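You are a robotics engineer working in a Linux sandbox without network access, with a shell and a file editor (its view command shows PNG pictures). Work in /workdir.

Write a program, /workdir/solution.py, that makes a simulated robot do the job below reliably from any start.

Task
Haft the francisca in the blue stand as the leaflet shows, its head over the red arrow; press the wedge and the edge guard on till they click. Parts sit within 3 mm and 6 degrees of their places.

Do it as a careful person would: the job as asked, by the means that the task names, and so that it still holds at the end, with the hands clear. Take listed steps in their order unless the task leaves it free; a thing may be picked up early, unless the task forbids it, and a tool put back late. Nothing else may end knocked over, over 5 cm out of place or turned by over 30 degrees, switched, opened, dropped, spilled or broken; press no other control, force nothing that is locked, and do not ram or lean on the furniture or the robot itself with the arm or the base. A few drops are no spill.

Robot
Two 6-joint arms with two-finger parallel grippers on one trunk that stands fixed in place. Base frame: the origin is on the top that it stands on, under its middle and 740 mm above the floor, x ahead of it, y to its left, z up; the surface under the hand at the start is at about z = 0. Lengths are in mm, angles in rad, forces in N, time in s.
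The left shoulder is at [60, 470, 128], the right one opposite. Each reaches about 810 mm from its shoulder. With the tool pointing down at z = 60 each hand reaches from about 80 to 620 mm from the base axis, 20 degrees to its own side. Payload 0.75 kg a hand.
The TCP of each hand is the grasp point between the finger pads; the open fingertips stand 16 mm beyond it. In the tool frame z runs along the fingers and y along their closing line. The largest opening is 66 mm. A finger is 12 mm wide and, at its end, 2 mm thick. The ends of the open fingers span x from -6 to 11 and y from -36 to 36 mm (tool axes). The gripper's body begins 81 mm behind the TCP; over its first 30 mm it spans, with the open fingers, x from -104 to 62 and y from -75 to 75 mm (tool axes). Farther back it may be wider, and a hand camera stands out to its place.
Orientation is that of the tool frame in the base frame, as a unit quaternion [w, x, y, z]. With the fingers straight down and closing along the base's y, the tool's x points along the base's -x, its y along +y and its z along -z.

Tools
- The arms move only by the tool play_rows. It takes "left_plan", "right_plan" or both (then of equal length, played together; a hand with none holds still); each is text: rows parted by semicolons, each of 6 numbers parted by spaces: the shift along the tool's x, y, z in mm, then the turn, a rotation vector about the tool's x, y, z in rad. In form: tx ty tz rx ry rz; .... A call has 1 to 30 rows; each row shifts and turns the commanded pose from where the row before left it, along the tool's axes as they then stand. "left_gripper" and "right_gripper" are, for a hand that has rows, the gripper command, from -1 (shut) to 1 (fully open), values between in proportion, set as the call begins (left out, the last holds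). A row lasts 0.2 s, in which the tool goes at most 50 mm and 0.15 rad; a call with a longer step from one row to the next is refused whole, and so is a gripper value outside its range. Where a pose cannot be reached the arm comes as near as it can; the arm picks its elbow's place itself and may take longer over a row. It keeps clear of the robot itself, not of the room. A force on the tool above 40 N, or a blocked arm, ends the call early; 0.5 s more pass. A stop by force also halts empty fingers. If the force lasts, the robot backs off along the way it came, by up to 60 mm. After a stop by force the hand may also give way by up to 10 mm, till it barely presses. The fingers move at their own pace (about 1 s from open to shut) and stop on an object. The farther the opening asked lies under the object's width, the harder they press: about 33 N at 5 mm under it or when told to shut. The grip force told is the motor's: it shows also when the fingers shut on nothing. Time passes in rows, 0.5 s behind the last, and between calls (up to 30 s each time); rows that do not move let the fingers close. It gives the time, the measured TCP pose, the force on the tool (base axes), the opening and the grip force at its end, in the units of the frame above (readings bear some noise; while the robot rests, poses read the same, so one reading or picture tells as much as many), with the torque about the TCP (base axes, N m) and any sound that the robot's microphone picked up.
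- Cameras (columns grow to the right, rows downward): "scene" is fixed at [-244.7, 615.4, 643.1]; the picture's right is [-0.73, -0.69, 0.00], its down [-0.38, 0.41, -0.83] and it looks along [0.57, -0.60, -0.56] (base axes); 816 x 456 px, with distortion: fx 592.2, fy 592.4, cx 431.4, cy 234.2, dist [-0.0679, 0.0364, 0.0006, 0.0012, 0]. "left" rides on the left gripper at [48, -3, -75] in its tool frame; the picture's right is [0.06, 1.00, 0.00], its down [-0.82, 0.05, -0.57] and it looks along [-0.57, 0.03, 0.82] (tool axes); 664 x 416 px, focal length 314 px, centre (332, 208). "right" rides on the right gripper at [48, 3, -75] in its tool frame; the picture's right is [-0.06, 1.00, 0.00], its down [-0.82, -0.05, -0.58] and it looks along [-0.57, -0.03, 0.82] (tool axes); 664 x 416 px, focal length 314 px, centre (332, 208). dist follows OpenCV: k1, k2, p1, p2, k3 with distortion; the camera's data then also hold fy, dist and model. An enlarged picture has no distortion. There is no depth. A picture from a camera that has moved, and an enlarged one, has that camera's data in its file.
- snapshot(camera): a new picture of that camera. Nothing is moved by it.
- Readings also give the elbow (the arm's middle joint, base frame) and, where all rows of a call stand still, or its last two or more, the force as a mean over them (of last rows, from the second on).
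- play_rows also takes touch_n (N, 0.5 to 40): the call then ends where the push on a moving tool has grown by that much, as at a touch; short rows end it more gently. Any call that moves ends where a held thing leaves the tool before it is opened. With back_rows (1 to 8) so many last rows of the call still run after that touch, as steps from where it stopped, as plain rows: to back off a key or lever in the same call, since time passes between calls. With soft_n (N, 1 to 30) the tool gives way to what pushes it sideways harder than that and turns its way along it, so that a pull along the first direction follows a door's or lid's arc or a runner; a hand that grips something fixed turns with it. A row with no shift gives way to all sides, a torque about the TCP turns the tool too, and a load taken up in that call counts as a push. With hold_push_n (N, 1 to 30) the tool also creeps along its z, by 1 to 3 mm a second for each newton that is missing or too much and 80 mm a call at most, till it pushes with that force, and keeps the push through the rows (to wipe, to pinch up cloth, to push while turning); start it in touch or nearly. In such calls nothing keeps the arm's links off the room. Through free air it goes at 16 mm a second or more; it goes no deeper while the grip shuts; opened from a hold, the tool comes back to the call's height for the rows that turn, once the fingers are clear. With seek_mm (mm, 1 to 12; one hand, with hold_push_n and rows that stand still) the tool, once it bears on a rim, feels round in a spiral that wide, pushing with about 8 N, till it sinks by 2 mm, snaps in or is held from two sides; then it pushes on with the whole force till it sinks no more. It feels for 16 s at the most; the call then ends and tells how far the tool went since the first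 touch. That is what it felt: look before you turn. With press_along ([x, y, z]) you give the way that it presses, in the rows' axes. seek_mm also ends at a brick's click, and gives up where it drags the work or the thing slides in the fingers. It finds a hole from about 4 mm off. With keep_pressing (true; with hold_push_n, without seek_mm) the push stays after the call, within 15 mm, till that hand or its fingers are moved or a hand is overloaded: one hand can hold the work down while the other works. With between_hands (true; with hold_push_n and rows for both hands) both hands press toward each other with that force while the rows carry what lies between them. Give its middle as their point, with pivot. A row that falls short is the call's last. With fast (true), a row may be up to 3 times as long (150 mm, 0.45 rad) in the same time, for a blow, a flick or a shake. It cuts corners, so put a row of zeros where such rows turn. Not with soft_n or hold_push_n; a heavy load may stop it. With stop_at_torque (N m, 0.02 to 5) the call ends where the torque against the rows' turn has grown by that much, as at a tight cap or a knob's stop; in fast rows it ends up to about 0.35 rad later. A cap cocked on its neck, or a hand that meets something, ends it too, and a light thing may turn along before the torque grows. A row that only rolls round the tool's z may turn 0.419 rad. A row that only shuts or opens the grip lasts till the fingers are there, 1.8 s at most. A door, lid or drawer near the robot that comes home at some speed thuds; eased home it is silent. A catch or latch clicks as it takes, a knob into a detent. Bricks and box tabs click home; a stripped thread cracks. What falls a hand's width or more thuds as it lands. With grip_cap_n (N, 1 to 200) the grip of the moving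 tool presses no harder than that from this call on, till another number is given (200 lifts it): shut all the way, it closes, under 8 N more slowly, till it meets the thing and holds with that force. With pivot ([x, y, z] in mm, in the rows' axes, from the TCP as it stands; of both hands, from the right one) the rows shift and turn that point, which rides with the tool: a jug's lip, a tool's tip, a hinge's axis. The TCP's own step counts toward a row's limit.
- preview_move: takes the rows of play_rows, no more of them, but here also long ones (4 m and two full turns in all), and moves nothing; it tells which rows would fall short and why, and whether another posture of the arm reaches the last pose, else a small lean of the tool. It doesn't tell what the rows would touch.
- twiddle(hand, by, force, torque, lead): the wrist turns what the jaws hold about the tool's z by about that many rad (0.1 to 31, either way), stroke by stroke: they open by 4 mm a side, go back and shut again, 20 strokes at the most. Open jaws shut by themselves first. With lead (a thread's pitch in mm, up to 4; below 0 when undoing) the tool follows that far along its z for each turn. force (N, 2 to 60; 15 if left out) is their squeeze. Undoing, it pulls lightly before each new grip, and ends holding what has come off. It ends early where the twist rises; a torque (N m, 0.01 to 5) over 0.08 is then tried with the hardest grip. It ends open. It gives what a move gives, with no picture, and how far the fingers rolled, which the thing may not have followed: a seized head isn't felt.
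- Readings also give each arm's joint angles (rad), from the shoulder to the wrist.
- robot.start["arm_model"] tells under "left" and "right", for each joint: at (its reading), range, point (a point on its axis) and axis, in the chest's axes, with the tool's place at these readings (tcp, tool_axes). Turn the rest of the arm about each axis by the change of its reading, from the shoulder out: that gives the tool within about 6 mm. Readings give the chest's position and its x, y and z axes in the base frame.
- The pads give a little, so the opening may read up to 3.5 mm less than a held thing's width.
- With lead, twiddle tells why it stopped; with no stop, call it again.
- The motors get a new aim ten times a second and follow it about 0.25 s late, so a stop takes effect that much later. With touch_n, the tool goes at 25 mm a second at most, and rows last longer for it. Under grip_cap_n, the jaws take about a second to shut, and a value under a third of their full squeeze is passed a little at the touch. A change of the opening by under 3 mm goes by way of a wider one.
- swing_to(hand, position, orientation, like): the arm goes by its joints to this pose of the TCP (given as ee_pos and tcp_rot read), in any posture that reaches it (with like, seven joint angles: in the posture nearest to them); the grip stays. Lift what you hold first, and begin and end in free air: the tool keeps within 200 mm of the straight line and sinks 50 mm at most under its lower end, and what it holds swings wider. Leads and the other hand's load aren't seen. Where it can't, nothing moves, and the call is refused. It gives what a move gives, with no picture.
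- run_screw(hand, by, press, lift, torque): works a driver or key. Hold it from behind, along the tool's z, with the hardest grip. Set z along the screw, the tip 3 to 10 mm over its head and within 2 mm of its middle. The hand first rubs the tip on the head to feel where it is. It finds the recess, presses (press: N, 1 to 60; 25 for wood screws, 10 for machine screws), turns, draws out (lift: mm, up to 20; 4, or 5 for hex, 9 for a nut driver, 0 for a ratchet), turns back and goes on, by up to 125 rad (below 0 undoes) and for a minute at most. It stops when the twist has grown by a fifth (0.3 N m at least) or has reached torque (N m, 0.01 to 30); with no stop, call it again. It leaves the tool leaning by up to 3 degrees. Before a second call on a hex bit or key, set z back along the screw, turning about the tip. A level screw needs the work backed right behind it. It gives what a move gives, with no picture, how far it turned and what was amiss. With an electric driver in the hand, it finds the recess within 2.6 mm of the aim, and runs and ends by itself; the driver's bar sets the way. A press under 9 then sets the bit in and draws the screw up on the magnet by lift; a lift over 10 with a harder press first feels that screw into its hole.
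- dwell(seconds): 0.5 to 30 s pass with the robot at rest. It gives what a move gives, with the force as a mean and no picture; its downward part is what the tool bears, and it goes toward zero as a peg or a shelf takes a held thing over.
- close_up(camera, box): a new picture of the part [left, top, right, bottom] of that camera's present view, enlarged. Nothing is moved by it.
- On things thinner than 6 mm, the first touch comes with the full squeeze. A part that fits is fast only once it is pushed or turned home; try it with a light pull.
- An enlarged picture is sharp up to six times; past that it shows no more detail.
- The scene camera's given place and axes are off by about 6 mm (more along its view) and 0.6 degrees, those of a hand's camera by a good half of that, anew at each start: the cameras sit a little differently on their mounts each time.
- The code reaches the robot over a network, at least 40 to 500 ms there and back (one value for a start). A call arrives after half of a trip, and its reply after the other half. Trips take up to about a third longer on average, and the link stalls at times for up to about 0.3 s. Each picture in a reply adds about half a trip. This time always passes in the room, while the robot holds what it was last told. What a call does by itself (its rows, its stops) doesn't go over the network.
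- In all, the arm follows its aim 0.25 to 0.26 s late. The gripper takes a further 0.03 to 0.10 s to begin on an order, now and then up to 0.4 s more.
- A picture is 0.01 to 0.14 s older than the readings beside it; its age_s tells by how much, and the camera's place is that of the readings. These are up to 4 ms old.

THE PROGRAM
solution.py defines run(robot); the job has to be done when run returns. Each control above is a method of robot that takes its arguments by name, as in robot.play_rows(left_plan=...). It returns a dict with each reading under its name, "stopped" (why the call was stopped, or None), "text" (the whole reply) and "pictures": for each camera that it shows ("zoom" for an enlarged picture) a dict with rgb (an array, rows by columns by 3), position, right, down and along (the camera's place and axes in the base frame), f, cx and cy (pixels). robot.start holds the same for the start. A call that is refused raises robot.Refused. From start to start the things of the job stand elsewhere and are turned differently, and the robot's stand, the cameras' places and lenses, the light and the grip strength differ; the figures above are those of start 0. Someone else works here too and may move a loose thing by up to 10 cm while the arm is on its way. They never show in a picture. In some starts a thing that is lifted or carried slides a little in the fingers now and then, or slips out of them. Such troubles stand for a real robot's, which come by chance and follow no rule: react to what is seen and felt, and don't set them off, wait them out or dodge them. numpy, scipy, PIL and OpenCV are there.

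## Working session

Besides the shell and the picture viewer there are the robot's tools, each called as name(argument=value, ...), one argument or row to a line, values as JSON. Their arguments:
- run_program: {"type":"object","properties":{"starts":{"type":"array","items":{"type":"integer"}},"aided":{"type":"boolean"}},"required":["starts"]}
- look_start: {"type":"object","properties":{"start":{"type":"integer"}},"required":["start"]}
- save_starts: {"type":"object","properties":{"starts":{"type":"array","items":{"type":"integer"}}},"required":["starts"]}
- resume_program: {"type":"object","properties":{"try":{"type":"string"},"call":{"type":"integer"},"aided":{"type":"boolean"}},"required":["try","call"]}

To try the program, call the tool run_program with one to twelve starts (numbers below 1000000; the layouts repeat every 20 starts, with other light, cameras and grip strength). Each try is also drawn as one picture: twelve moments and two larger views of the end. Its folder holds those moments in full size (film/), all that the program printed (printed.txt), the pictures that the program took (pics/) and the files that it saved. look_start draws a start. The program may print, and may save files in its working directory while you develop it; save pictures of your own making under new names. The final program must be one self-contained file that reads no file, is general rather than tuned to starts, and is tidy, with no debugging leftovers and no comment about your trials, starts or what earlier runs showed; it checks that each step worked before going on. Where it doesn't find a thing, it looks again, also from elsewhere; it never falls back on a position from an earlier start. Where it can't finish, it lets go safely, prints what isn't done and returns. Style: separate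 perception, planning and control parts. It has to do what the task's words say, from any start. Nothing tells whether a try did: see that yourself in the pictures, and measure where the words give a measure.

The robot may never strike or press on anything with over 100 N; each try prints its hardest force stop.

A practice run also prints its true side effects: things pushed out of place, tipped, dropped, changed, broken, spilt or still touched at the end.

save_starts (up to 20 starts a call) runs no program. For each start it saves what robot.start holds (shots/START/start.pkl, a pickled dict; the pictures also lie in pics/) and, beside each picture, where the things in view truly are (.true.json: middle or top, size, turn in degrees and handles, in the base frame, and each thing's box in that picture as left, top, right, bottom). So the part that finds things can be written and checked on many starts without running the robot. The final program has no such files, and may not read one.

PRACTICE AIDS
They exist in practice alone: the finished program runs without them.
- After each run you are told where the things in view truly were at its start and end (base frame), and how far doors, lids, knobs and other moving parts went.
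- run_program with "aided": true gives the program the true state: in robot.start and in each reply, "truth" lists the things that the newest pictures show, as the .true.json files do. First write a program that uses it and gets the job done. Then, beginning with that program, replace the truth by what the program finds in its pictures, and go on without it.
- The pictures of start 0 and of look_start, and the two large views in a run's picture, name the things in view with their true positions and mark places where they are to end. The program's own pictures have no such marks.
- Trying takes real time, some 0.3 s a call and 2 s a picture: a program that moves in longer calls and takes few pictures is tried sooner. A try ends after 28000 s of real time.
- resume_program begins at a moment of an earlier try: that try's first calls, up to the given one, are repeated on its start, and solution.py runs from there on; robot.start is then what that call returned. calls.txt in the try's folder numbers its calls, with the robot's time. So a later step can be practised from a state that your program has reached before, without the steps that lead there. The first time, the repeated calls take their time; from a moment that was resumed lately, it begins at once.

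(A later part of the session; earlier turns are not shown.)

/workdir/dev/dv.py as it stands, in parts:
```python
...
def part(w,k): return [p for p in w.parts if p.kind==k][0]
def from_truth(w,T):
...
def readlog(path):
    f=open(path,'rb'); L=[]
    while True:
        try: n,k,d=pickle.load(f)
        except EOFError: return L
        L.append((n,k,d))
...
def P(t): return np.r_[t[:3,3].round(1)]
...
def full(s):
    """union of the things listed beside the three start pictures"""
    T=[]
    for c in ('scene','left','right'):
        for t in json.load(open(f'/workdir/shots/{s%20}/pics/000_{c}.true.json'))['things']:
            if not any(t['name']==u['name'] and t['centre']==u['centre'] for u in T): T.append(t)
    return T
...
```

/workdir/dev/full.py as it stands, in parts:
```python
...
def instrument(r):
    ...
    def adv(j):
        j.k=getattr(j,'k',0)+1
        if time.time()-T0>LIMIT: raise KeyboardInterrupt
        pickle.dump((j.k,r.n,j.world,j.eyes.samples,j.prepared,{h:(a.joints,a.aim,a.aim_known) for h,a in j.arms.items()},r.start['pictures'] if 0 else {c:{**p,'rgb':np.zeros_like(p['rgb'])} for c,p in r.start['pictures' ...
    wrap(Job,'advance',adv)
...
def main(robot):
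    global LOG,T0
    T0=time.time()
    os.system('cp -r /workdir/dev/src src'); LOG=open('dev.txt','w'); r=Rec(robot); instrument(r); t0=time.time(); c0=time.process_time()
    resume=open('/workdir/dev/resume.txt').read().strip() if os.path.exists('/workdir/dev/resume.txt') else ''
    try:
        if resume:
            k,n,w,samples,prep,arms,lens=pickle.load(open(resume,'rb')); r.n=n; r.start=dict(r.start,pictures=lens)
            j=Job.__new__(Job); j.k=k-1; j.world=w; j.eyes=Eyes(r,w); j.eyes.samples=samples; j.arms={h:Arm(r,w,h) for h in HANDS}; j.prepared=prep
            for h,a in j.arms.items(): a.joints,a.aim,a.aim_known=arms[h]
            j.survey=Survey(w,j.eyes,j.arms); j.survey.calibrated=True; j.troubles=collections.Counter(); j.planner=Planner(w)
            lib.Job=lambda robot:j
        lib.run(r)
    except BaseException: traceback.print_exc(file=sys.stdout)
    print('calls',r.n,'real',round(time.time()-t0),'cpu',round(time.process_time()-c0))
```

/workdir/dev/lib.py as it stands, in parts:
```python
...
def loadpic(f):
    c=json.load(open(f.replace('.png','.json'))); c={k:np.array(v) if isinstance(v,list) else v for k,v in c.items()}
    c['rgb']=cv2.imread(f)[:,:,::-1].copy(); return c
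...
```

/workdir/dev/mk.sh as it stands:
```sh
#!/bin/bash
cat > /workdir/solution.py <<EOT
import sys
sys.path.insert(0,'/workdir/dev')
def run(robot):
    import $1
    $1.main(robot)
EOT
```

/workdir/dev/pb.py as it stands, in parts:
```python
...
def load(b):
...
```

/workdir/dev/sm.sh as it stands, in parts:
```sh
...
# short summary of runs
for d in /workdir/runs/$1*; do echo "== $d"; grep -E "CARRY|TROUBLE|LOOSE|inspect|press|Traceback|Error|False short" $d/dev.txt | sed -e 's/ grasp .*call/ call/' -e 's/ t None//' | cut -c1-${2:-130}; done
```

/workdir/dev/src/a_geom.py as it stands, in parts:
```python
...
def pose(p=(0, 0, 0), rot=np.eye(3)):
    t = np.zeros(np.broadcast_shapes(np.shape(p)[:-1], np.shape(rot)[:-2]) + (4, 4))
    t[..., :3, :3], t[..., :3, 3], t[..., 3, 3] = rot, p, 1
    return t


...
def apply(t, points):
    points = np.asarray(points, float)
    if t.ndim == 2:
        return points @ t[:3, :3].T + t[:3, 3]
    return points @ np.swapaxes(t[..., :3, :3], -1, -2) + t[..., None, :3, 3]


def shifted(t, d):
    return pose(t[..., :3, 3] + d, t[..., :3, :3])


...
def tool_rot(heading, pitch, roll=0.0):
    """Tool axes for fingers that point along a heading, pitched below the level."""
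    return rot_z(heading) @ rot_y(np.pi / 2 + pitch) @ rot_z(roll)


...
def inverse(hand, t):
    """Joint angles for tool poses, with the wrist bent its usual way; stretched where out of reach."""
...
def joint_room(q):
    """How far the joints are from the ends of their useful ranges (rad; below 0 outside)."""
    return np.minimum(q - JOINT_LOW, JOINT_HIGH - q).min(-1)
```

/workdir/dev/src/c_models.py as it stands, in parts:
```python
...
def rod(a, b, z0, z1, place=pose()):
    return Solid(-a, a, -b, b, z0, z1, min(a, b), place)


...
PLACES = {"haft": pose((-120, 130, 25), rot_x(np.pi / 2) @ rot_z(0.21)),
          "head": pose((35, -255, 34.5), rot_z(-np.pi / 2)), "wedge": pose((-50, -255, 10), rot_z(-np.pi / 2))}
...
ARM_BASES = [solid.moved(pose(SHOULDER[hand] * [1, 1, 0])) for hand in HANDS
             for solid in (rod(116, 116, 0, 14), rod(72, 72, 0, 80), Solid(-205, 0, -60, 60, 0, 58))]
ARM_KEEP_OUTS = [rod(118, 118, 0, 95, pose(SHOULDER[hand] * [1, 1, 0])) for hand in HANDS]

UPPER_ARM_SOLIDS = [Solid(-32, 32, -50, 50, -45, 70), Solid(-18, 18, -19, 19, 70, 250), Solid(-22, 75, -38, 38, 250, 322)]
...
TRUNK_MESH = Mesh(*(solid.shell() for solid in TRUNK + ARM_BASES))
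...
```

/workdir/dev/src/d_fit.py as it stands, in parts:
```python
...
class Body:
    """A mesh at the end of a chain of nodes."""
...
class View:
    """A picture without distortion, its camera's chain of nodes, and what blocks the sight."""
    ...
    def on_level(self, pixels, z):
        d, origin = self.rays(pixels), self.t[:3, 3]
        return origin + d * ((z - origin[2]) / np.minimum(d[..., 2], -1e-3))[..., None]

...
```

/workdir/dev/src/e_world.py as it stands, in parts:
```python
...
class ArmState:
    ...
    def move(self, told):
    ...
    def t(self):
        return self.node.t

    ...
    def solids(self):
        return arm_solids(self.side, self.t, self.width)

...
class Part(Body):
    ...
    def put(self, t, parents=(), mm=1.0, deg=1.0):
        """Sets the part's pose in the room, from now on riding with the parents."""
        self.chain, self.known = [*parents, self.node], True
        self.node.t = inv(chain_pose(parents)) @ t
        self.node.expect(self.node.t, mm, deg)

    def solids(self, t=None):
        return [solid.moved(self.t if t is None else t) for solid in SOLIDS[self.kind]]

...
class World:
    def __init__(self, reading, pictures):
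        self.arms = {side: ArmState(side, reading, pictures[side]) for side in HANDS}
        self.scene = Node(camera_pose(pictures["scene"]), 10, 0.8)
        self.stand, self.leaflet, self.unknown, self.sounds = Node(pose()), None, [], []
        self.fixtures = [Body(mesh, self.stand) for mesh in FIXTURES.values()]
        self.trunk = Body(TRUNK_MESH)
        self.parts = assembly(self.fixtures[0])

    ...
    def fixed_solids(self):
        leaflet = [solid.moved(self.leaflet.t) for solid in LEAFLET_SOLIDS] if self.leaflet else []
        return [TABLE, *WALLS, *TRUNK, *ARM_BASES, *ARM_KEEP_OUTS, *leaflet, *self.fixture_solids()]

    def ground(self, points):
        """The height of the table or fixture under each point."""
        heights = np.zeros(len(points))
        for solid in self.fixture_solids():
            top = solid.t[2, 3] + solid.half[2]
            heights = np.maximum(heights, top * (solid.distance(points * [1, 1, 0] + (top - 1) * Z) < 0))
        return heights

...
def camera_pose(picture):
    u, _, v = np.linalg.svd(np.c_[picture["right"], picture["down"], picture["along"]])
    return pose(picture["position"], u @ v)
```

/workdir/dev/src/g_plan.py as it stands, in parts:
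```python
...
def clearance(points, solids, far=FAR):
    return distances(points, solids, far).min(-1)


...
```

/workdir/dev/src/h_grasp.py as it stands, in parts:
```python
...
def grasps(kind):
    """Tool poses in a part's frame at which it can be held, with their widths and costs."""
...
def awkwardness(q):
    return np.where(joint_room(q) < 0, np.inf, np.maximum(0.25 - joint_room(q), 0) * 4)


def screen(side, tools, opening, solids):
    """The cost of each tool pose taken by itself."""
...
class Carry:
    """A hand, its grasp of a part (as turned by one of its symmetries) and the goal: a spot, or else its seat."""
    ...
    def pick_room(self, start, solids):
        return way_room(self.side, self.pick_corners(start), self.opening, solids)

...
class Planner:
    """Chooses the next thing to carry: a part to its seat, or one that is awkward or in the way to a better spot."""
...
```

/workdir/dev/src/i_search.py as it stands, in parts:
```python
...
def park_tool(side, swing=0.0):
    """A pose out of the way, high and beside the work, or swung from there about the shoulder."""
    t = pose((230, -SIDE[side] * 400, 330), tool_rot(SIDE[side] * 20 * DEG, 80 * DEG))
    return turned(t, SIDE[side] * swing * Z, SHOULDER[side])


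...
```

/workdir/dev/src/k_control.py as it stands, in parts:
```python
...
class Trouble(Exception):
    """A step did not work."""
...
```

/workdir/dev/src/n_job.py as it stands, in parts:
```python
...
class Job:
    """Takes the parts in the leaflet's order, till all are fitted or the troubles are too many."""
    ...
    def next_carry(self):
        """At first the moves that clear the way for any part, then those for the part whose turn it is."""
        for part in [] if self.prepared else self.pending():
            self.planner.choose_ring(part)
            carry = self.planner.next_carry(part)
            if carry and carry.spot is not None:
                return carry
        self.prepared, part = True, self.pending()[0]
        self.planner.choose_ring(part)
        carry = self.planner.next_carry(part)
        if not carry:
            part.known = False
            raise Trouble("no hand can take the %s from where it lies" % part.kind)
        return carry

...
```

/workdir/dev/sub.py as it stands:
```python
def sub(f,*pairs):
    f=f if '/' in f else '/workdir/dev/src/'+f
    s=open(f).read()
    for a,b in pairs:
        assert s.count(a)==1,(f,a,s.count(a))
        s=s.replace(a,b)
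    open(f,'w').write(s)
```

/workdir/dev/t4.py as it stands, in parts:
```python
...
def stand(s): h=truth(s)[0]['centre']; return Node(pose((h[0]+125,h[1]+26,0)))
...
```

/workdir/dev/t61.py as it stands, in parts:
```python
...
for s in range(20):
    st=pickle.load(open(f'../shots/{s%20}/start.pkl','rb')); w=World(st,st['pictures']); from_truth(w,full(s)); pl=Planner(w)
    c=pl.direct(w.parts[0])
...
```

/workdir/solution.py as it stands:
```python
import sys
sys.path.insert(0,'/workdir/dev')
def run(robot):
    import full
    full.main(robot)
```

```bash
cd /workdir/dev; grep -E "CARRY|blind|LOOSE|TROUBLE|inspect" ../runs/034_start86/dev.txt | cut -c1-120 | sed -e 's/ grasp .*call/ call/'
```

```text
CARRY haft right cost 1.1 spot None w 30 open 52 back 50 call 44 t None
   blind None [(336, 399), (89, 311), (130, 202)]
  inspect True short 0.0 off 0.3 turn 1.4 twists [1.4]
CARRY ring right cost 2.2 spot None w 29 open 51 back 50 call 75 t None
   blind None [(105, 73), (79, 156), (82, 64)]
   blind None [(89, 63), (81, 147), (92, 95)]
   blind None [(99, 75), (78, 154), (89, 70)]
   blind None [(73, 159), (74, 161), (52, 127)]
  inspect True short -0.3 off 0.6 turn 2.1 twists [1.7 1.8]
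CARRY grip left cost 4.4 spot None w 37 open 59 back 28 call 127 t None
  !! TROUBLE the grip is not where it was thought to be call 134
CARRY grip right cost 5.3 spot None w 38 open 49 back 50 call 143 t None
CARRY grip left cost 3.2 spot [140. 180.  45.] w 37 open 59 back 50 call 147 t None
CARRY grip left cost 0.9 spot None w 38 open 60 back 50 call 171 t None
   blind [-0.02 -1.    0.  ] [(157, 0), (78, 128), (146, 0)]
   blind [-0.69  0.73 -0.  ] [(164, 0), (80, 108), (199, 0)]
  inspect True short 0.4 off 0.5 turn 1.0 twists [1.3 1.8 1. ]
CARRY ring left cost 3.5 spot None w 30 open 52 back 50 call 217 t None
   blind None [(109, 108), (91, 147), (134, 112)]
   blind None [(74, 166), (89, 153), (106, 157)]
  inspect True short -0.3 off 0.6 turn 2.3 twists [0.8 1.8 0.6 1.8]
CARRY collar left cost 0.6 spot None w 25 open 47 back 50 call 259 t None
   blind None [(114, 98), (87, 148), (110, 132)]
   blind None [(111, 93), (89, 143), (114, 133)]
  inspect True short -0.6 off 0.6 turn 0.8 twists [ 1.6  1.8  0.9  1.8 -0.3]
CARRY head right cost 0.0 spot None w 12 open 34 back 50 call 298 t None
   blind None [(192, 33), (129, 162), (235, 226)]
  inspect True short -0.2 off 0.4 turn 1.4 twists [ 1.7  1.9  0.9  1.8 -0.2 -0.3]
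CARRY wedge right cost 1.1 spot None w 20 open 42 back 50 call 330 t None
   blind [-0.03  1.    0.01] [(119, 19), (55, 213), (0, 66)]
  inspect True short -0.5 off 0.1 turn 0.5 twists [ 0.8  1.8  1.   1.8 -0.3 -0.5 -0.3]
CARRY guard right cost 0.0 spot None w 15 open 37 back 50 call 366 t None
   blind None [(136, 0), (315, 195), (148, 228)]
  inspect True short 0.7 off 0.4 turn 0.9 twists [ 0.7  1.8  0.6  1.8 -0.2 -1.   0.  -0.4]
```

```bash
cd /workdir/dev; cut -c1-175 ../runs/034_start67/dev.txt | sed -n '1,/CARRY grip/p' | grep -v "^  locate\|blind\|aligned\|advance\|   hold\|measure" | head -90; ls ../runs/034_start67/pics | tail -8
```

```text
STATE 1 call 3
  travel left [233. 401. 331.] err 3.2 call 9
  travel right [ 231. -400.  331.] err 1.5 call 10
  travel left [157.  38. 249.] err 2.0 call 13
  travel left [ 94.  40. 174.] err 2.0 call 17
  travel left [223. 161. 184.] err 1.7 call 22
  travel left [180. 170. 256.] err 1.2 call 25
  travel left [232. 400. 329.] err 1.8 call 30
  !! TROUBLE the right arm finds no clear way call 30
  travel right [ 57. -91. 215.] err 2.3 call 31
  travel right [ 223. -205.  186.] err 1.5 call 34
  travel right [ 177. -208.  264.] err 1.1 call 37
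  identify 8 [ 203. -204.   16.] 4 True
  identify 6 [209. 208.  16.] 4 True
  identify 7 [240. -83.  21.] 4 False
  identify 7 [ 57. 251.  51.] 2 True
  identify 6 [ 84. 319.  11.] 2 True
  travel right [ 379. -168.  161.] err 2.2 call 40
  identify 7 [240. -88.  21.] 4 True
 found 
    ring [ 83.4 324.7   7. ] E[-4.6  0.7  0. ] y-12 t0/0 
    grip [ 59.1 253.   45. ] E[-3.9  1.   0. ] y-25 t0/0 
    ring [208.9 202.8  17. ] E[-4.1  0.8  0. ] y1 t0/0 
    collar [237.4 -85.7  22. ] E[-0.6  3.3  0. ] y1 t0/0 
    guard [ 205.  -207.5   13.4] E[ 1.  -0.5 -0.5] y1 t0/0 stand [213.5 -17.7   0. ] call 42
CARRY ring left cost 6.4 spot [ 40. 160.   7.] w 30 open 41 back 50 grasp [-7.2 -1.9  9. ] call 42 t None
  travel right [ 229. -400.  330.] err 0.9 call 43
  travel left [153. 285. 137.] err 0.4 call 46
   fit 1 ring [0.79] E[-1.6  0.9  0.3] y-0 t0/0 L 1.10 arm 1.9/0.1
STATE 2 call 47
CARRY ring left cost 4.8 spot [ 340. -160.    7.] w 29 open 51 back 50 grasp [ 7.5 -0.   9. ] call 47 t None
  travel left [117. 306.  57.] err 0.7 call 50
   fit 2 ring [0.01] E[-34.  -40.4   0.3] y2 t0/0 L -0.31 arm 0.7/0.3
  !! TROUBLE the ring is not where it was thought to be call 51
STATE 3 call 51
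  travel left [230. 401. 330.] err 0.8 call 52
  travel left [232. 392. 181.] err 1.8 call 55
  identify 6 [113. 365.   6.] 2 True
 found 
    ring [208.9 202.8  17. ] E[-4.1  0.8  0. ] y1 t0/0 
    grip [ 59.1 253.   45. ] E[-3.9  1.   0. ] y-25 t0/0 
    ring [116.2 365.7   7. ] E[-3.8  1.7  0. ] y2 t0/0 
    collar [237.4 -85.7  22. ] E[-0.6  3.3  0. ] y1 t0/0 
    guard [ 205.  -207.5   13.4] E[ 1.  -0.5 -0.5] y1 t0/0 stand [213.5 -17.7   0. ] call 57
CARRY collar right cost 0.2 spot [ 340. -160.   14.] w 25 open 47 back 50 grasp [-0.6  0.   9.9] call 57 t None
  travel left [230. 401. 329.] err 1.1 call 58
  travel right [236. -86. 103.] err 2.0 call 60
   fit 3 collar [0.85] E[-0.4  2.9 -1.2] y1 t1/0 L 1.00 arm 0.8/0.2
  travel right [ 263. -101.   70.] err 1.3 call 62
   fit 4 collar [0.84] E[-2.9  4.4 -1.7] y1 t0/0 L 1.06 arm 0.2/0.2
   fit 5 collar [0.88] E[-2.5  4.  -1.3] y1 t0/0 L 1.11 arm 0.5/0.2
  take [ 0.9  1.4  2.5 -0.3 -0.3  0.3] width 23.7
  travel right [ 342. -159.   61.] err 1.3 call 72
  press 3 short -2.6 off 3.7 turn 1.0 [-0.3 -1.3  9.4] []
   fit 8 collar [0.72] E[ 1.8  3.4 -0.6] y2 t1/0 L 1.03 arm 0.5/0.3
STATE 4 call 81
CARRY haft right cost 4.0 spot None w 30 open 41 back 50 grasp [  0.8  -2.9 156.3] call 81 t None
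  travel right [ 73. -70.  64.] err 3.4 call 84
   fit 9 haft [0.77] E[-1.4  1.3  0.2] y1 t90/90 L 1.08 arm 1.3/0.1
   fit 10 haft [0.79] E[-1.1  1.3 -0.3] y1 t90/90 L 1.09 arm 0.5/0.1
  !! TROUBLE the right arm was stopped: out of reach call 88
STATE 5 call 90
CARRY haft right cost 5.2 spot None w 30 open 52 back 28 grasp [  1.8   6.7 179.2] call 90 t 236.9
  travel right [ 96. -80.  58.] err 0.8 call 94
   fit 11 haft [0.76] E[-1.3  0.4 -0.2] y1 t90/90 L 1.06 arm 0.8/0.1
   fit 12 haft [0.76] E[-1.3  0.6 -0.1] y1 t90/90 L 1.06 arm 0.5/0.0
  take [ 1.2 -1.3 -0.3  0.1  0.1 -0.3] width 27.9
  travel right [221. -18. 225.] err 2.7 call 106
  travel left [235.  59.  71.] err 1.3 call 107
   fit 14 haft [0.68 0.77 0.67] E[-2.2  3.3 -0.1] y-2 t2/2 L 0.95 arm 0.0/0.0 0.1/0.1
   fit 15 haft [0.68 0.79 0.63] E[-2.1  2.9  0.2] y-1 t0/0 L 0.94 arm 0.0/0.0 0.2/0.1
  press 2 short 0.6 off 2.1 turn 0.6 [3.8 3.  7.6] []
   fit 16 haft [0.69 0.67 0.74] E[-1.9  2.8  0.2] y-1 t0/0 L 0.96 arm 0.0/0.0 0.5/0.1
  inspect True short 0.2 off 0.1 turn 0.7 twists [0.7]
STATE 6 call 128
CARRY ring right cost 4.1 spot None w 37 open 59 back 50 grasp [ 0.9 -3.4 11.3] call 128 t None
  travel left [230. 401. 331.] err 1.4 call 129
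  travel right [184. 121. 151.] err 2.1 call 133
   fit 17 ring [0.81] E[-4.4  1.   1. ] y1 t0/0 L 1.08 arm 1.1/0.2
  travel right [173. 174.  61.] err 3.1 call 135
   fit 18 ring [0.58] E[-4.9  2.2  0.6] y1 t0/0 L 0.87 arm 1.2/0.4
   fit 19 ring [0.56] E[-4.8  2.2  0.7] y1 t0/0 L 0.84 arm 0.5/0.3
  take [-1.6  0.6 -0.3 -0.1 -0.2 -0.5] width 35.2
  travel right [210. -18. 320.] err 0.7 call 145
  travel left [211. 136. 369.] err 0.4 call 146
   fit 21 ring [0.64 0.57 0.73] E[-1.3  4.2  0.7] y3 t2/3 haft [0.58 0.75 0.58] E[-1.5  2.9  1.5] y0 t0/0 L 0.92 arm 1.6/0.2 1.6/0.1
   fit 22 ring [0.62 0.6  0.7 ] E[-0.7  4.6  0.6] y2 t1/1 haft [0.53 0.76 0.58] E[-1.4  3.   1.8] y0 t0/0 L 0.92 arm 0.2/0.0 0.5/0.1
   fit 23 ring [0.59 0.66 0.64] E[-1.5  4.3  0.9] y1 t0/1 haft [0.54 0.58 0.59] E[-1.4  3.2  1.8] y-0 t0/0 L 0.91 arm 0.2/0.0 0.3/0.1
  press 3 short -2.2 off 1.5 turn 2.6 [-2.9 -4.8 12. ] []
   fit 24 ring [0.53 0.63 0.64] E[-1.2  2.6 -0.3] y-0 t2/0 haft [0.78 0.84 0.57] E[-1.6  2.4 -0.1] y1 t0/0 L 0.85 arm 1.1/0.1 0.7/0.2
268_zoom.json
268_zoom.png
270_scene.json
270_scene.png
272_left.json
272_left.png
273_zoom.json
273_zoom.png
```

View /workdir/runs/034_start67/film.png

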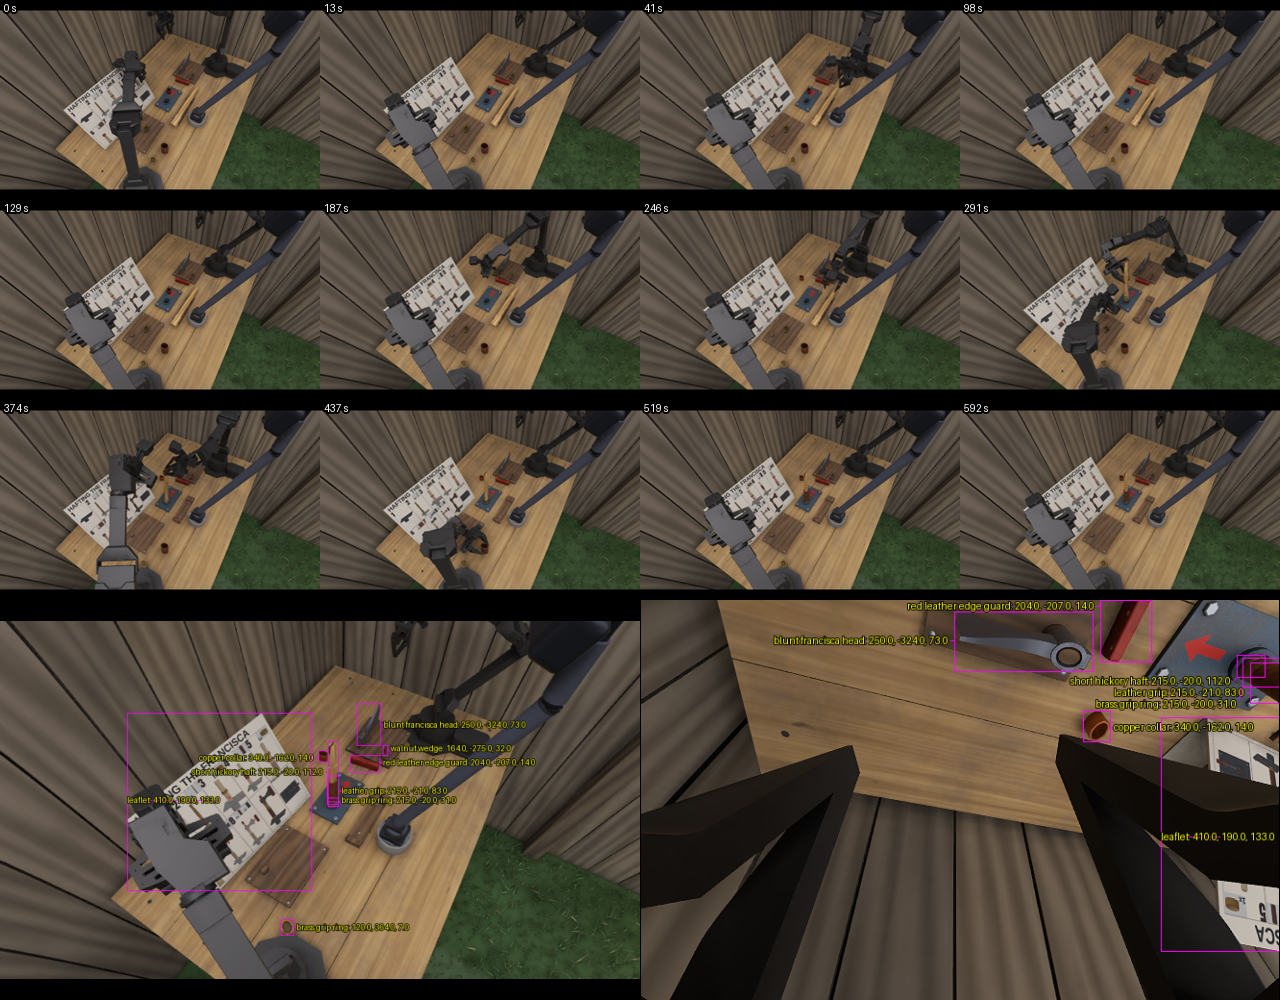

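```bash
cd /workdir/dev; grep -l preview_move *.py; f=$(grep -l preview_move *.py | tail -1); cat $f | head -60; grep -rh "out of reach" ../runs/034_start67/calls.txt | head -3; python3 - <<'E'
from dv import *
L=readlog('../runs/034_start67/log.pkl')
print(L[88][2]['text'][:900])
print(L[0][2]['arm_model']['left'])
E
```

```text
e21.py
e4.py
from ex import *
import pickle
def main(robot):
    x=X(robot)
    try: go(x,robot)
    finally: x.r.save()
def go(x,robot):
    D=[]
    def setq(h,q,n=1,**k):
        r=x.play(h,[fk(h,q)]*n,**k); D.append((h,q.copy(),x.q(h),np.array(r[h+'_force']),np.array(r[h+'_moment']))); return r
    x.joint('right',[250,-300,280],tool(20,80))
    for h,p,R in (('left',[300,100,290],tool(-70,35)),('right',[300,-200,200],tool(50,90))):
        x.joint(h,p,R,sol=0); q0=min(ik(h,*x.cmd[h]),key=lambda q:abs(q-x.q(h)).sum())
        sg=np.array([1,1,-1,1,1,1])
        for a in list(np.arange(0,2.01,.2))+list(np.arange(1.8,-2.01,-.2))+list(np.arange(-1.8,0.01,.2)):
            setq(h,q0+np.radians(a)*sg)
        for i in range(2): setq(h,q0,10)
    pickle.dump(D,open('D.pkl','wb'))
    h='right'; x.verbose=True
    x.joint(h,[450,-300,60],tool(30,90),grip=-1)
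    print(x.r.preview_move(right_plan='0 0 10 0 0 0')['text'])
    print(x.r.preview_move(right_plan='0 0 0 0 0 0;0 -1000 0 0 0 0')['text'])
    r=x.line(h,[450,-300,-10],touch_n=5); print(r['text'])
    def rel(t,**k):
        r=x.r.play_rows(right_plan=t,**k); x.last=r; print(t[:30],k,r['right_ee_pos'],r['right_force'],r['stopped'],r['clock']); return r
    rel('0 0 0 0 0 0'); rel('0 0 -30 0 0 0'); rel('0 0 -30 0 0 0')
    r=x.r.swing_to(hand=h,position=[450,-300,60],orientation=R2q(tool(30,90)),like=x.last['right_joint angles']); print('swing',r['right_ee_pos'],r['clock'])
    rel('0 0 30 0 0 0'); rel('0 0 -30 0 0 0')
    r=x.r.swing_to(hand=h,position=[450,-300,60],orientation=R2q(tool(30,90)),like=x.last['right_joint angles']); print('swing',r['right_ee_pos'],r['clock'])
    rel('0 0 35 0 0 0')
    for i in range(14): rel('0 0 3 0 0 0')
    rel('0 0 -40 0 0 0');rel('0 0 -30 0 0 0')
    r=x.r.swing_to(hand=h,position=[450,-300,30],orientation=R2q(tool(30,90)),like=x.last['right_joint angles']); print('swing',r['right_ee_pos'],r['clock'])
    r=rel(';'.join(['0 0 0 0 0 0']*15),hold_push_n=15); print(r['text'][-400:])
    rel('0 0 0 0 0 0'); rel('0 0 -30 0 0 0'); rel('0 0 -30 0 0 0')
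clock: 234.2
left_ee_pos: [232.7, 400.1, 332.7]
left_tcp_rot: [0.073, 0.203, 0.976, -0.023]
left_force: [1.2, 0.3, 0.1]
left_moment: [0.01, -0.02, -0.01]
left_gripper_width: 65.8
left_grasp_force: 0.1
left_joint angles: [0.36, -0.595, 0.0, 1.754, 0.023, 1.833, -0.044]
left_elbow: [-49.7, 512.5, 410.9]
right_ee_pos: [74.9, -49.9, 38.2]
right_tcp_rot: [-0.046, 0.588, 0.722, 0.363]
right_force: [0.3, -7.6, 2.3]
right_moment: [-0.01, -0.06, -0.08]
right_gripper_width: 40.6
right_grasp_force: 0.1
right_joint angles: [1.758, 0.187, 0.0, 2.244, -1.363, 0.49, -1.974]
right_elbow: [39.5, -357.8, 412.2]
right hand out of reach, approached as far as the arm can: row 1 (row 1: the arm would meet the robot's body; short by 8.0 mm and 0.0 rad)
right joints allow a turn about the tool's z of: [0.0, -1.047]
chest position: [-0.1, -0.0, 128.1]
chest axes: [[1.0, 0.0, 0.0], [0.0, 1.0, 0.0], [0.0, 0.0, 1.0
{'at': [0.94719, 0.48206, 0.0, 1.02206, 0.00087, 1.66243, 0.93899], 'range': [[-3.05433, 3.05433], [-1.81514, 1.22173], [0.0, 0.0], [0.03491, 3.10669], [-3.05433, 3.05433], [-1.8326, 2.19911], [-3.05433, 3.05433]], 'point': [[60.0, 470.0, -48.0], [60.0, 470.0, 0.0], [60.0, 470.0, 0.0], [172.0, 314.3, 238.2], [288.6, 152.3, 251.6], [346.8, 71.3, 258.3], [345.3, 73.4, 153.5]], 'axis': [[0.0, 0.0, -1.0], [0.8117, 0.584, 0.0], [0.0, 0.0, 0.0], [0.8117, 0.584, 0.0], [-0.5827, 0.8099, -0.0667], [0.8118, 0.584, -0.0008], [0.0152, -0.0198, 0.9997]], 'slides': [False, False, False, False, False, False, False], 'tcp': [343.9, 75.2, 58.6], 'tool_axes': [[-0.9999, 0.0073, 0.0146], [0.0076, 0.9998, 0.0197], [-0.0144, 0.0198, -0.9997]]}
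```

View /workdir/runs/034_start67/pics/272_left.png

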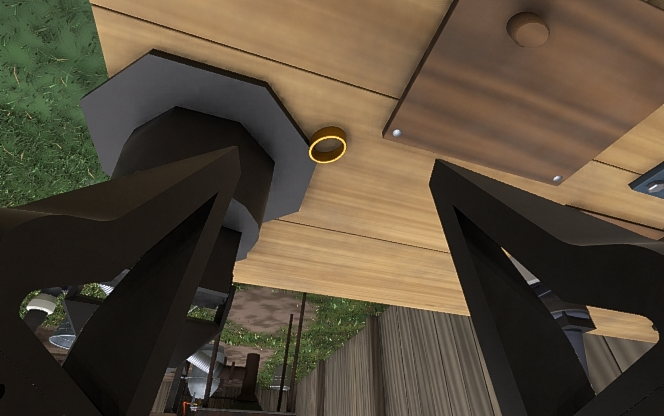

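```bash
cd /workdir/dev; cat > e40.py <<'E'
from dv import *
def swing(robot,side,t):
    q=inverse(side,t); x,y,z,w=Rotation.from_matrix(t[:3,:3]).as_quat()
    return robot.swing_to(hand=side,position=t[:3,3].tolist(),orientation=[w,x,y,z],like=[*q[:2].tolist(),0.0,*q[2:].tolist()])
def prev(robot,side,ts):
    rows=';'.join(' '.join('%.4f'%v for v in gap(a,b)) for a,b in zip(ts,ts[1:]))
    return robot.preview_move(**{side+'_plan':rows})['text']
def main(robot):
    out=[]; side='left'; S=SHOULDER[side]*[1,1,0]
    swing(robot,'right',park_tool('right'))
    t0=pose(S+[110,-190,230],tool_rot(-60*DEG,90*DEG)); swing(robot,side,t0)
    k=0
    for g in (1.0,0.2):
      robot.play_rows(left_plan='0 0 0 0 0 0',left_gripper=g)
      for head in (-60,-90):
        d=rot_z(head*DEG)[:,0]
        for pitch in (80,90,100,110,125):
          for roll in (0,45,90,180-20):
            R=tool_rot(head*DEG,pitch*DEG,roll*DEG)
            ts=[t0,pose(S+d*240+[0,0,100],R),pose(S+d*240+[0,0,22],R),pose(S+d*60+[0,0,22],R)]
            x=prev(robot,side,ts)
            if k<2: print(x[:600]); k+=1
            m=re.findall(r'row (\d+): ([^;]*); short by ([\d.]+) mm and ([\d.]+)',x)
            out.append((g,head,pitch,roll,m))
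    pickle.dump(out,open('out.pkl','wb'))
E
./mk.sh e40
```

```text
(no output)
```

run_program(
  starts=[17],
  aided=true,
)

```text
start 17: the program ran to its end; ended at 19 s after 84 calls; force stops 0; side effects: none; picture: runs/035_start17/film.png
truly, at the start (base frame, mm): short hickory haft middle [195.0, 54.0, 25.0], turned 0.0 degrees; brass grip ring middle [85.0, 136.0, 7.0], turned 163.0 degrees; leather grip middle [471.0, 25.0, 45.0], turned -91.0 degrees; brass grip ring middle [310.0, 297.0, 17.0], turned -62.0 degrees; copper collar middle [83.0, 245.0, 14.0], turned -19.0 degrees; blunt francisca head middle [350.0, -224.0, 73.0], turned 91.0 degrees; walnut wedge middle [265.0, -175.0, 32.0], turned -90.0 degrees; red leather edge guard middle [157.0, -257.0, 14.0], turned 134.0 degrees; leaflet middle [542.0, 405.0, 133.0], turned -91.0 degrees
truly, at the end (base frame, mm): short hickory haft middle [195.0, 54.0, 25.0], turned 0.0 degrees; brass grip ring middle [85.0, 136.0, 7.0], turned 163.0 degrees; brass grip ring middle [310.0, 297.0, 17.0], turned -62.0 degrees; copper collar middle [83.0, 245.0, 14.0], turned -19.0 degrees; blunt francisca head middle [350.0, -224.0, 73.0], turned 91.0 degrees; walnut wedge middle [265.0, -175.0, 32.0], turned -90.0 degrees; red leather edge guard middle [157.0, -257.0, 14.0], turned 134.0 degrees; leaflet middle [542.0, 405.0, 133.0], turned -91.0 degrees
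left hand would fall short: row 3 (row 3: the arm would meet the robot's body; short by 119.0 mm and 0.0 rad; no clear posture reaches the last pose from here)
left hand would fall short: row 3 (row 3: the arm would meet the robot's body; short by 113.0 mm and 0.0 rad; no clear posture reaches the last pose from here)
```

```bash
cd /workdir/dev; python3 - <<'E'
from dv import *
out=pickle.load(open('../runs/035_start17/out.pkl','rb'))
S=SHOULDER['left']*[1,1,0]
for g,head,pitch,roll,m in out:
    if not m: print(g,head,pitch,roll,'free'); continue
    if m[0][0]!='3': print(g,head,pitch,roll,m[0]); continue
    r=60+float(m[0][2]); d=rot_z(head*DEG)[:,0]; t=pose(S+d*r+[0,0,22],tool_rot(head*DEG,pitch*DEG,roll*DEG)); op=(g+1)*33
    f=FINGER_POINTS+Y*op/2; pts=apply(t,np.vstack([f,f*[1,-1,1]])); body=apply(t,LINK_POINTS[2])
    rad=lambda p:np.linalg.norm((p-S)[:,:2],axis=1); 
    i=rad(body).argmin(); lowf=pts[pts[:,2]<30]
    if head==-60 or roll==90: print(g,head,pitch,roll,'r',r,m[0][1][:28],'fing %.0f lowf %.0f body %.0f@z%.0f'%(rad(pts).min(),rad(lowf).min(),rad(body)[i],body[i,2]),'jr %.2f'%joint_room(inverse('left',t)))
E
```

```text
1.0 -60 80 0 r 179.0 the arm would meet the robot fing 143 lowf 168 body 100@z102 jr 0.13
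1.0 -60 80 45 r 173.0 the arm would meet the robot fing 103 lowf 130 body 87@z115 jr 0.11
1.0 -60 80 90 r 196.0 the arm would meet the robot fing 126 lowf 148 body 103@z115 jr 0.18
1.0 -60 80 160 r 185.0 the arm would meet the robot fing 140 lowf 166 body 59@z149 jr 0.06
1.0 -60 90 0 r 138.0 the arm would meet the robot fing 112 lowf 130 body 74@z115 jr 0.12
1.0 -60 90 45 r 162.0 the arm would meet the robot fing 100 lowf 123 body 93@z130 jr 0.19
1.0 -60 90 90 r 173.0 the arm would meet the robot fing 114 lowf 129 body 98@z130 jr 0.22
1.0 -60 90 160 r 154.0 the arm would meet the robot fing 119 lowf 137 body 52@z169 jr 0.06
1.0 -60 100 0 r 128.0 the arm would meet the robot fing 111 lowf 121 body 77@z101 jr 0.19
1.0 -60 100 45 r 152.0 the arm would meet the robot fing 99 lowf 118 body 98@z115 jr 0.26
1.0 -60 100 90 r 162.0 the arm would meet the robot fing 113 lowf 123 body 102@z115 jr 0.29
1.0 -60 100 160 r 146.0 the arm would meet the robot fing 120 lowf 132 body 63@z138 jr 0.06
1.0 -60 110 0 r 122.0 the arm would meet the robot fing 113 lowf 113 body 85@z109 jr 0.26
1.0 -60 110 45 r 141.0 the arm would meet the robot fing 99 lowf 108 body 104@z124 jr 0.32
1.0 -60 110 90 r 154.0 the arm would meet the robot fing 114 lowf 116 body 111@z124 jr 0.36
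1.0 -60 110 160 r 134.0 the arm would meet the robot fing 118 lowf 121 body 72@z151 jr 0.06
1.0 -60 125 0 r 119.0 the arm would meet the robot fing 108 lowf 108 body 106@z115 jr 0.38
1.0 -60 125 45 r 135.0 the arm would meet the robot fing 102 lowf 102 body 125@z131 jr 0.43
1.0 -60 125 90 r 147.0 the arm would meet the robot fing 110 lowf 110 body 132@z131 jr 0.48
1.0 -60 125 160 r 130.0 the arm would meet the robot fing 115 lowf 115 body 103@z163 jr 0.06
1.0 -90 80 90 r 200.0 the arm would meet the robot fing 130 lowf 152 body 107@z115 jr 0.19
1.0 -90 80 160 ('1', 'joint 6 at its end (1 is at the shoulder)', '19.0', '0.314')
1.0 -90 90 90 r 172.0 the arm would meet the robot fing 113 lowf 128 body 97@z130 jr 0.22
1.0 -90 90 160 ('1', 'joint 6 at its end (1 is at the shoulder)', '22.0', '0.349')
1.0 -90 100 90 r 162.0 the arm would meet the robot fing 113 lowf 123 body 102@z115 jr 0.29
1.0 -90 100 160 ('1', 'joint 6 at its end (1 is at the shoulder)', '25.0', '0.401')
1.0 -90 110 90 r 154.0 the arm would meet the robot fing 114 lowf 116 body 111@z124 jr 0.36
1.0 -90 110 160 ('1', 'joint 6 at its end (1 is at the shoulder)', '26.0', '0.436')
1.0 -90 125 90 r 146.0 the arm would meet the robot fing 109 lowf 109 body 131@z131 jr 0.47
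1.0 -90 125 160 ('1', 'joint 6 at its end (1 is at the shoulder)', '28.0', '0.454')
0.2 -60 80 0 r 179.0 the arm would meet the robot fing 141 lowf 165 body 100@z102 jr 0.13
0.2 -60 80 45 r 173.0 the arm would meet the robot fing 111 lowf 137 body 87@z115 jr 0.11
0.2 -60 80 90 r 196.0 the arm would meet the robot fing 139 lowf 161 body 103@z115 jr 0.18
0.2 -60 80 160 r 185.0 the arm would meet the robot fing 140 lowf 168 body 59@z149 jr 0.06
0.2 -60 90 0 r 141.0 the arm would meet the robot fing 111 lowf 130 body 77@z115 jr 0.13
0.2 -60 90 45 r 159.0 the arm would meet the robot fing 104 lowf 128 body 91@z130 jr 0.18
0.2 -60 90 90 r 160.0 the arm would meet the robot fing 114 lowf 129 body 85@z130 jr 0.18
0.2 -60 90 160 r 154.0 the arm would meet the robot fing 119 lowf 138 body 52@z169 jr 0.06
0.2 -60 100 0 r 131.0 the arm would meet the robot fing 110 lowf 121 body 80@z101 jr 0.19
0.2 -60 100 45 r 149.0 the arm would meet the robot fing 104 lowf 121 body 95@z115 jr 0.25
0.2 -60 100 90 r 150.0 the arm would meet the robot fing 114 lowf 122 body 90@z115 jr 0.25
0.2 -60 100 160 r 145.0 the arm would meet the robot fing 119 lowf 132 body 62@z138 jr 0.06
0.2 -60 110 0 r 123.0 the arm would meet the robot fing 111 lowf 111 body 86@z109 jr 0.26
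0.2 -60 110 45 r 139.0 the arm would meet the robot fing 105 lowf 113 body 102@z124 jr 0.31
0.2 -60 110 90 r 142.0 the arm would meet the robot fing 115 lowf 116 body 99@z124 jr 0.32
0.2 -60 110 160 r 134.0 the arm would meet the robot fing 118 lowf 122 body 72@z151 jr 0.06
0.2 -60 125 0 r 121.0 the arm would meet the robot fing 106 lowf 106 body 108@z115 jr 0.38
0.2 -60 125 45 r 131.0 the arm would meet the robot fing 105 lowf 105 body 121@z131 jr 0.42
0.2 -60 125 90 r 135.0 the arm would meet the robot fing 109 lowf 109 body 120@z131 jr 0.43
0.2 -60 125 160 r 128.0 the arm would meet the robot fing 114 lowf 114 body 101@z163 jr 0.06
0.2 -90 80 90 r 200.0 the arm would meet the robot fing 143 lowf 165 body 107@z115 jr 0.19
0.2 -90 80 160 ('1', 'joint 6 at its end (1 is at the shoulder)', '19.0', '0.314')
0.2 -90 90 90 r 159.0 the arm would meet the robot fing 113 lowf 128 body 84@z130 jr 0.18
0.2 -90 90 160 ('1', 'joint 6 at its end (1 is at the shoulder)', '22.0', '0.349')
0.2 -90 100 90 r 150.0 the arm would meet the robot fing 114 lowf 122 body 90@z115 jr 0.25
0.2 -90 100 160 ('1', 'joint 6 at its end (1 is at the shoulder)', '25.0', '0.401')
0.2 -90 110 90 r 141.0 the arm would meet the robot fing 114 lowf 115 body 98@z124 jr 0.32
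0.2 -90 110 160 ('1', 'joint 6 at its end (1 is at the shoulder)', '26.0', '0.436')
0.2 -90 125 90 r 135.0 the arm would meet the robot fing 109 lowf 109 body 120@z131 jr 0.43
0.2 -90 125 160 ('1', 'joint 6 at its end (1 is at the shoulder)', '28.0', '0.454')
```

```bash
cd /workdir/dev; cat > t62.py <<'E'
from dv import *
k,n,w,samples,prep,arms,lens=pickle.load(open('../runs/034_start67/state12.pkl','rb'))
c=loadpic('../runs/034_start67/pics/272_left.png'); a=w.arms['left']; a.move(camera_pose(c)@inv(a.told_mount))
v=View(c,[a.node,a.mount]); v.table=np.zeros(3)
Fit([v],w.fixtures,[a.node],(10,5,2.5,1.5))
S=SHOULDER['left']*[1,1,0]+(w.stand.t[:3,3]-[215,-20,0])
for px in [(153,49),(265,83),(312,166),(298,211),(81,98)]:
    print([ (np.linalg.norm(p[:2]).round(1),(np.arctan2(p[1],p[0])/DEG).round()) for z in (0,6,12) for p in [v.on_level(np.array(px,float),z)-S]])
print(v.on_level(np.array([327.,150]),14)-S, np.array([120,364,0])-SHOULDER['left'])
E
python3 t62.py; python3 -c "
import cv2
i=cv2.imread('/workdir/runs/034_start67/pics/272_left.png')[30:250,60:400]; i=(255*(i/255.)**0.6).astype('uint8'); cv2.imwrite('/workdir/pics/a.png',cv2.resize(i,None,fx=3,fy=3,interpolation=cv2.INTER_CUBIC))"
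```

```text
[(np.float64(104.3), np.float64(25.0)), (np.float64(106.7), np.float64(23.0)), (np.float64(109.2), np.float64(21.0))]
[(np.float64(103.0), np.float64(-23.0)), (np.float64(106.5), np.float64(-23.0)), (np.float64(110.1), np.float64(-22.0))]
[(np.float64(103.3), np.float64(-80.0)), (np.float64(103.2), np.float64(-77.0)), (np.float64(103.5), np.float64(-74.0))]
[(np.float64(121.7), np.float64(-120.0)), (np.float64(117.0), np.float64(-117.0)), (np.float64(112.6), np.float64(-114.0))]
[(np.float64(111.5), np.float64(75.0)), (np.float64(109.2), np.float64(71.0)), (np.float64(107.2), np.float64(68.0))]
[  55.2  -106.72   14.  ] [  60. -106. -128.]
```

View /workdir/pics/a.png

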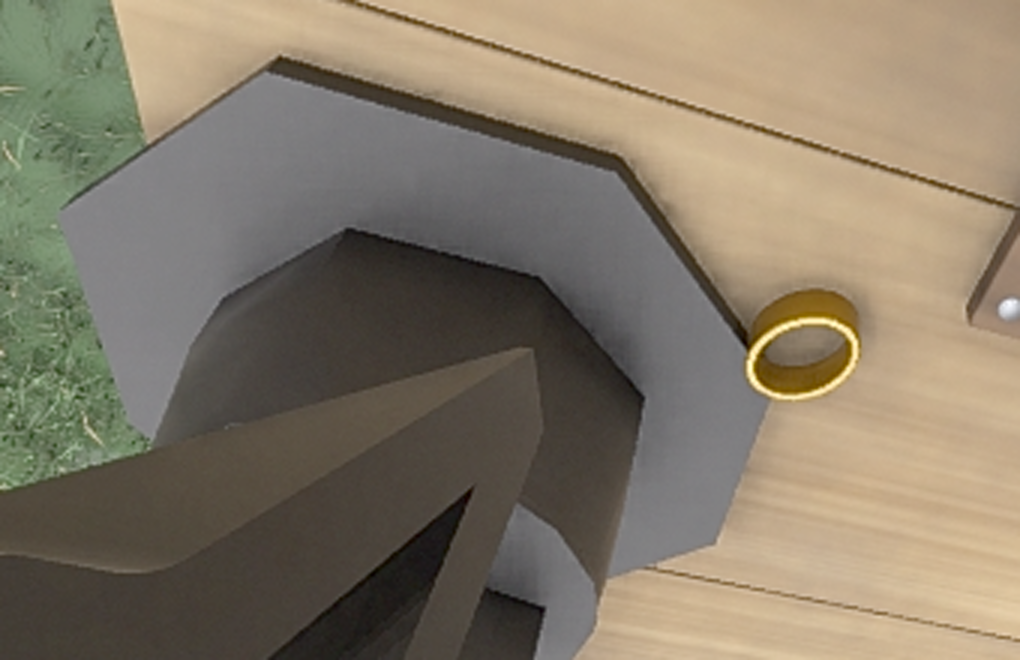

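```bash
cd /workdir/dev; ./mk.sh full; python3 - <<'E'
from sub import sub
sub('c_models.py',("rod(116, 116, 0, 14)","rod(107, 107, 0, 6)"),
("""ARM_KEEP_OUTS = [rod(118, 118, 0, 95, pose(SHOULDER[hand] * [1, 1, 0])) for hand in HANDS]
""","""WIDE_KEEP_OUTS, TIGHT_KEEP_OUTS = ([rod(radius, radius, 0, 95, pose(SHOULDER[hand] * [1, 1, 0])) for hand in HANDS]
                                   for radius in (118, 103))
"""))
sub('e_world.py',("*ARM_KEEP_OUTS,","*self.keep_outs,"),
("        self.trunk = Body(TRUNK_MESH)\n","        self.trunk, self.keep_outs = Body(TRUNK_MESH), WIDE_KEEP_OUTS\n"))
sub('n_job.py',("""        carry = self.planner.next_carry(part)
        if not carry:
            part.known = False
            raise Trouble("no hand can take the %s from where it lies" % part.kind)
        return carry
""","""        for self.world.keep_outs in (WIDE_KEEP_OUTS, TIGHT_KEEP_OUTS):
            carry = self.planner.next_carry(part)
            if carry:
                return carry
        part.known = False
        raise Trouble("no hand can take the %s from where it lies" % part.kind)
"""))
sub('/workdir/dev/full.py',("j=Job.__new__(Job);","w.keep_outs=WIDE_KEEP_OUTS; j=Job.__new__(Job);"))
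E
cat > t63.py <<'E'
from dv import *
k,n,w,*_=pickle.load(open('../runs/034_start67/state12.pkl','rb')); w.keep_outs=TIGHT_KEEP_OUTS; pl=Planner(w); p=w.parts[3]; p.known=True; t0=time.time()
c=pl.next_carry(p); t=p.t@c.symmetry@c.grasp; print(time.time()-t0,c.side,c.cost,c.width,c.opening,c.back,c.spot is None,np.linalg.norm(t[:2,3]-SHOULDER['left'][:2]),t[:3,:3])
E
python3 t63.py
cat > t64.py <<'E'
"""random moves: is there any pick at all?"""
from dv import *
def picks(part,solids):
    tools,widths,costs=grasps(part.kind); best=np.inf
    for side in HANDS:
        T=part.t@tools; c=costs+awkwardness(inverse(side,T)); able=np.nonzero(np.isfinite(c)&(T[:,2,2]<-0.1))[0]
        if not len(able): continue
        c=c[able]+screen(side,T[able],widths[able]+10,solids)
        for i in np.argsort(c)[:15]:
            if not np.isfinite(c[i]): break
            k=Carry(part,part.t,side,pose(),tools[able[i]],widths[able[i]]); k.back=28; k.opening=k.width+11
            best=min(best,costs[able[i]]+k.pick_room(part.t,solids)[1])
            if best<6: return best
    return best
N=bad=0
for s in map(int,sys.argv[1:]):
    st=pickle.load(open(f'../shots/{s%20}/start.pkl','rb')); w=World(st,st['pictures']); from_truth(w,full(s)); rng=np.random.default_rng(s)
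    for p in [q for q in w.parts if q.kind not in PLACES]:
        t0=p.t
        for rep in range(6):
            for _ in range(200):
                w.keep_outs=[]
                d=rng.uniform(-100,100,3)*[1,1,0]; t=shifted(t0,d); pts=apply(t,p.mesh.v); g=w.ground(pts); t=shifted(t,(g.max()-pts[:,2].min())*Z)
                if 40<np.linalg.norm(d)<100 and np.ptp(g)<1 and clearance(apply(shifted(t,3*Z),PART_POINTS[p.kind]),w.solids([p]))>2: break
            p.put(t); N+=1; r=[]
            for w.keep_outs in (WIDE_KEEP_OUTS,TIGHT_KEEP_OUTS):
                r.append(picks(p,w.solids([p])))
                if r[-1]<9: break
            if r[0]>=9: print(s,p.kind,P(t),np.round(r,1),'later-free %.1f'%picks(p,w.fixed_solids()),'stand',P(w.stand.t),'leaf',P(w.leaflet.t),flush=True)
        p.put(t0)
print(N)
E
(timeout 550 python3 t64.py 0 1 2 3 4 5 6 7 8 9 > /tmp/a.txt &  timeout 550 python3 t64.py 10 11 12 13 14 15 16 17 18 19 > /tmp/b.txt; wait); cat /tmp/a.txt /tmp/b.txt
```

```text
4.622731447219849 left 4.078445165983611 30.002633419564987 52.00263341956499 50.0 False 125.67416914139226 [[-0.54  0.75 -0.38]
 [ 0.61  0.66  0.43]
 [ 0.57 -0.   -0.82]]
0 guard [ 253.7 -566.2   13.4] [inf inf] later-free inf stand [315. -20.   0.] leaf [564. 240.   0.]
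0 guard [ 263.3 -582.7   13.4] [inf inf] later-free inf stand [315. -20.   0.] leaf [564. 240.   0.]
0 guard [ 294.2 -566.4   13.4] [inf inf] later-free inf stand [315. -20.   0.] leaf [564. 240.   0.]
3 guard [  44.3 -348.8   13.4] [inf inf] later-free inf stand [265. -20.   0.] leaf [469. 259.   0.]
3 guard [ 106.1 -356.1   13.4] [inf inf] later-free 3.7 stand [265. -20.   0.] leaf [469. 259.   0.]
7 ring [ 20.  346.5   7. ] [inf 3.5] later-free 2.2 stand [215. -20.   0.] leaf [410. 190.   0.]
300
11 ring [565.3 100.    7. ] [inf inf] later-free inf stand [315.  80.   0.] leaf [564. 340.   0.]
16 grip [186.5 431.4  15. ] [inf 4.3] later-free 4.3 stand [215. -20.   0.] leaf [430. 292.   0.]
16 grip [199.8 447.7  15. ] [inf 5.6] later-free 5.6 stand [215. -20.   0.] leaf [430. 292.   0.]
16 collar [208.8 -64.3  20.6] [inf inf] later-free inf stand [215. -20.   0.] leaf [430. 292.   0.]
300
```

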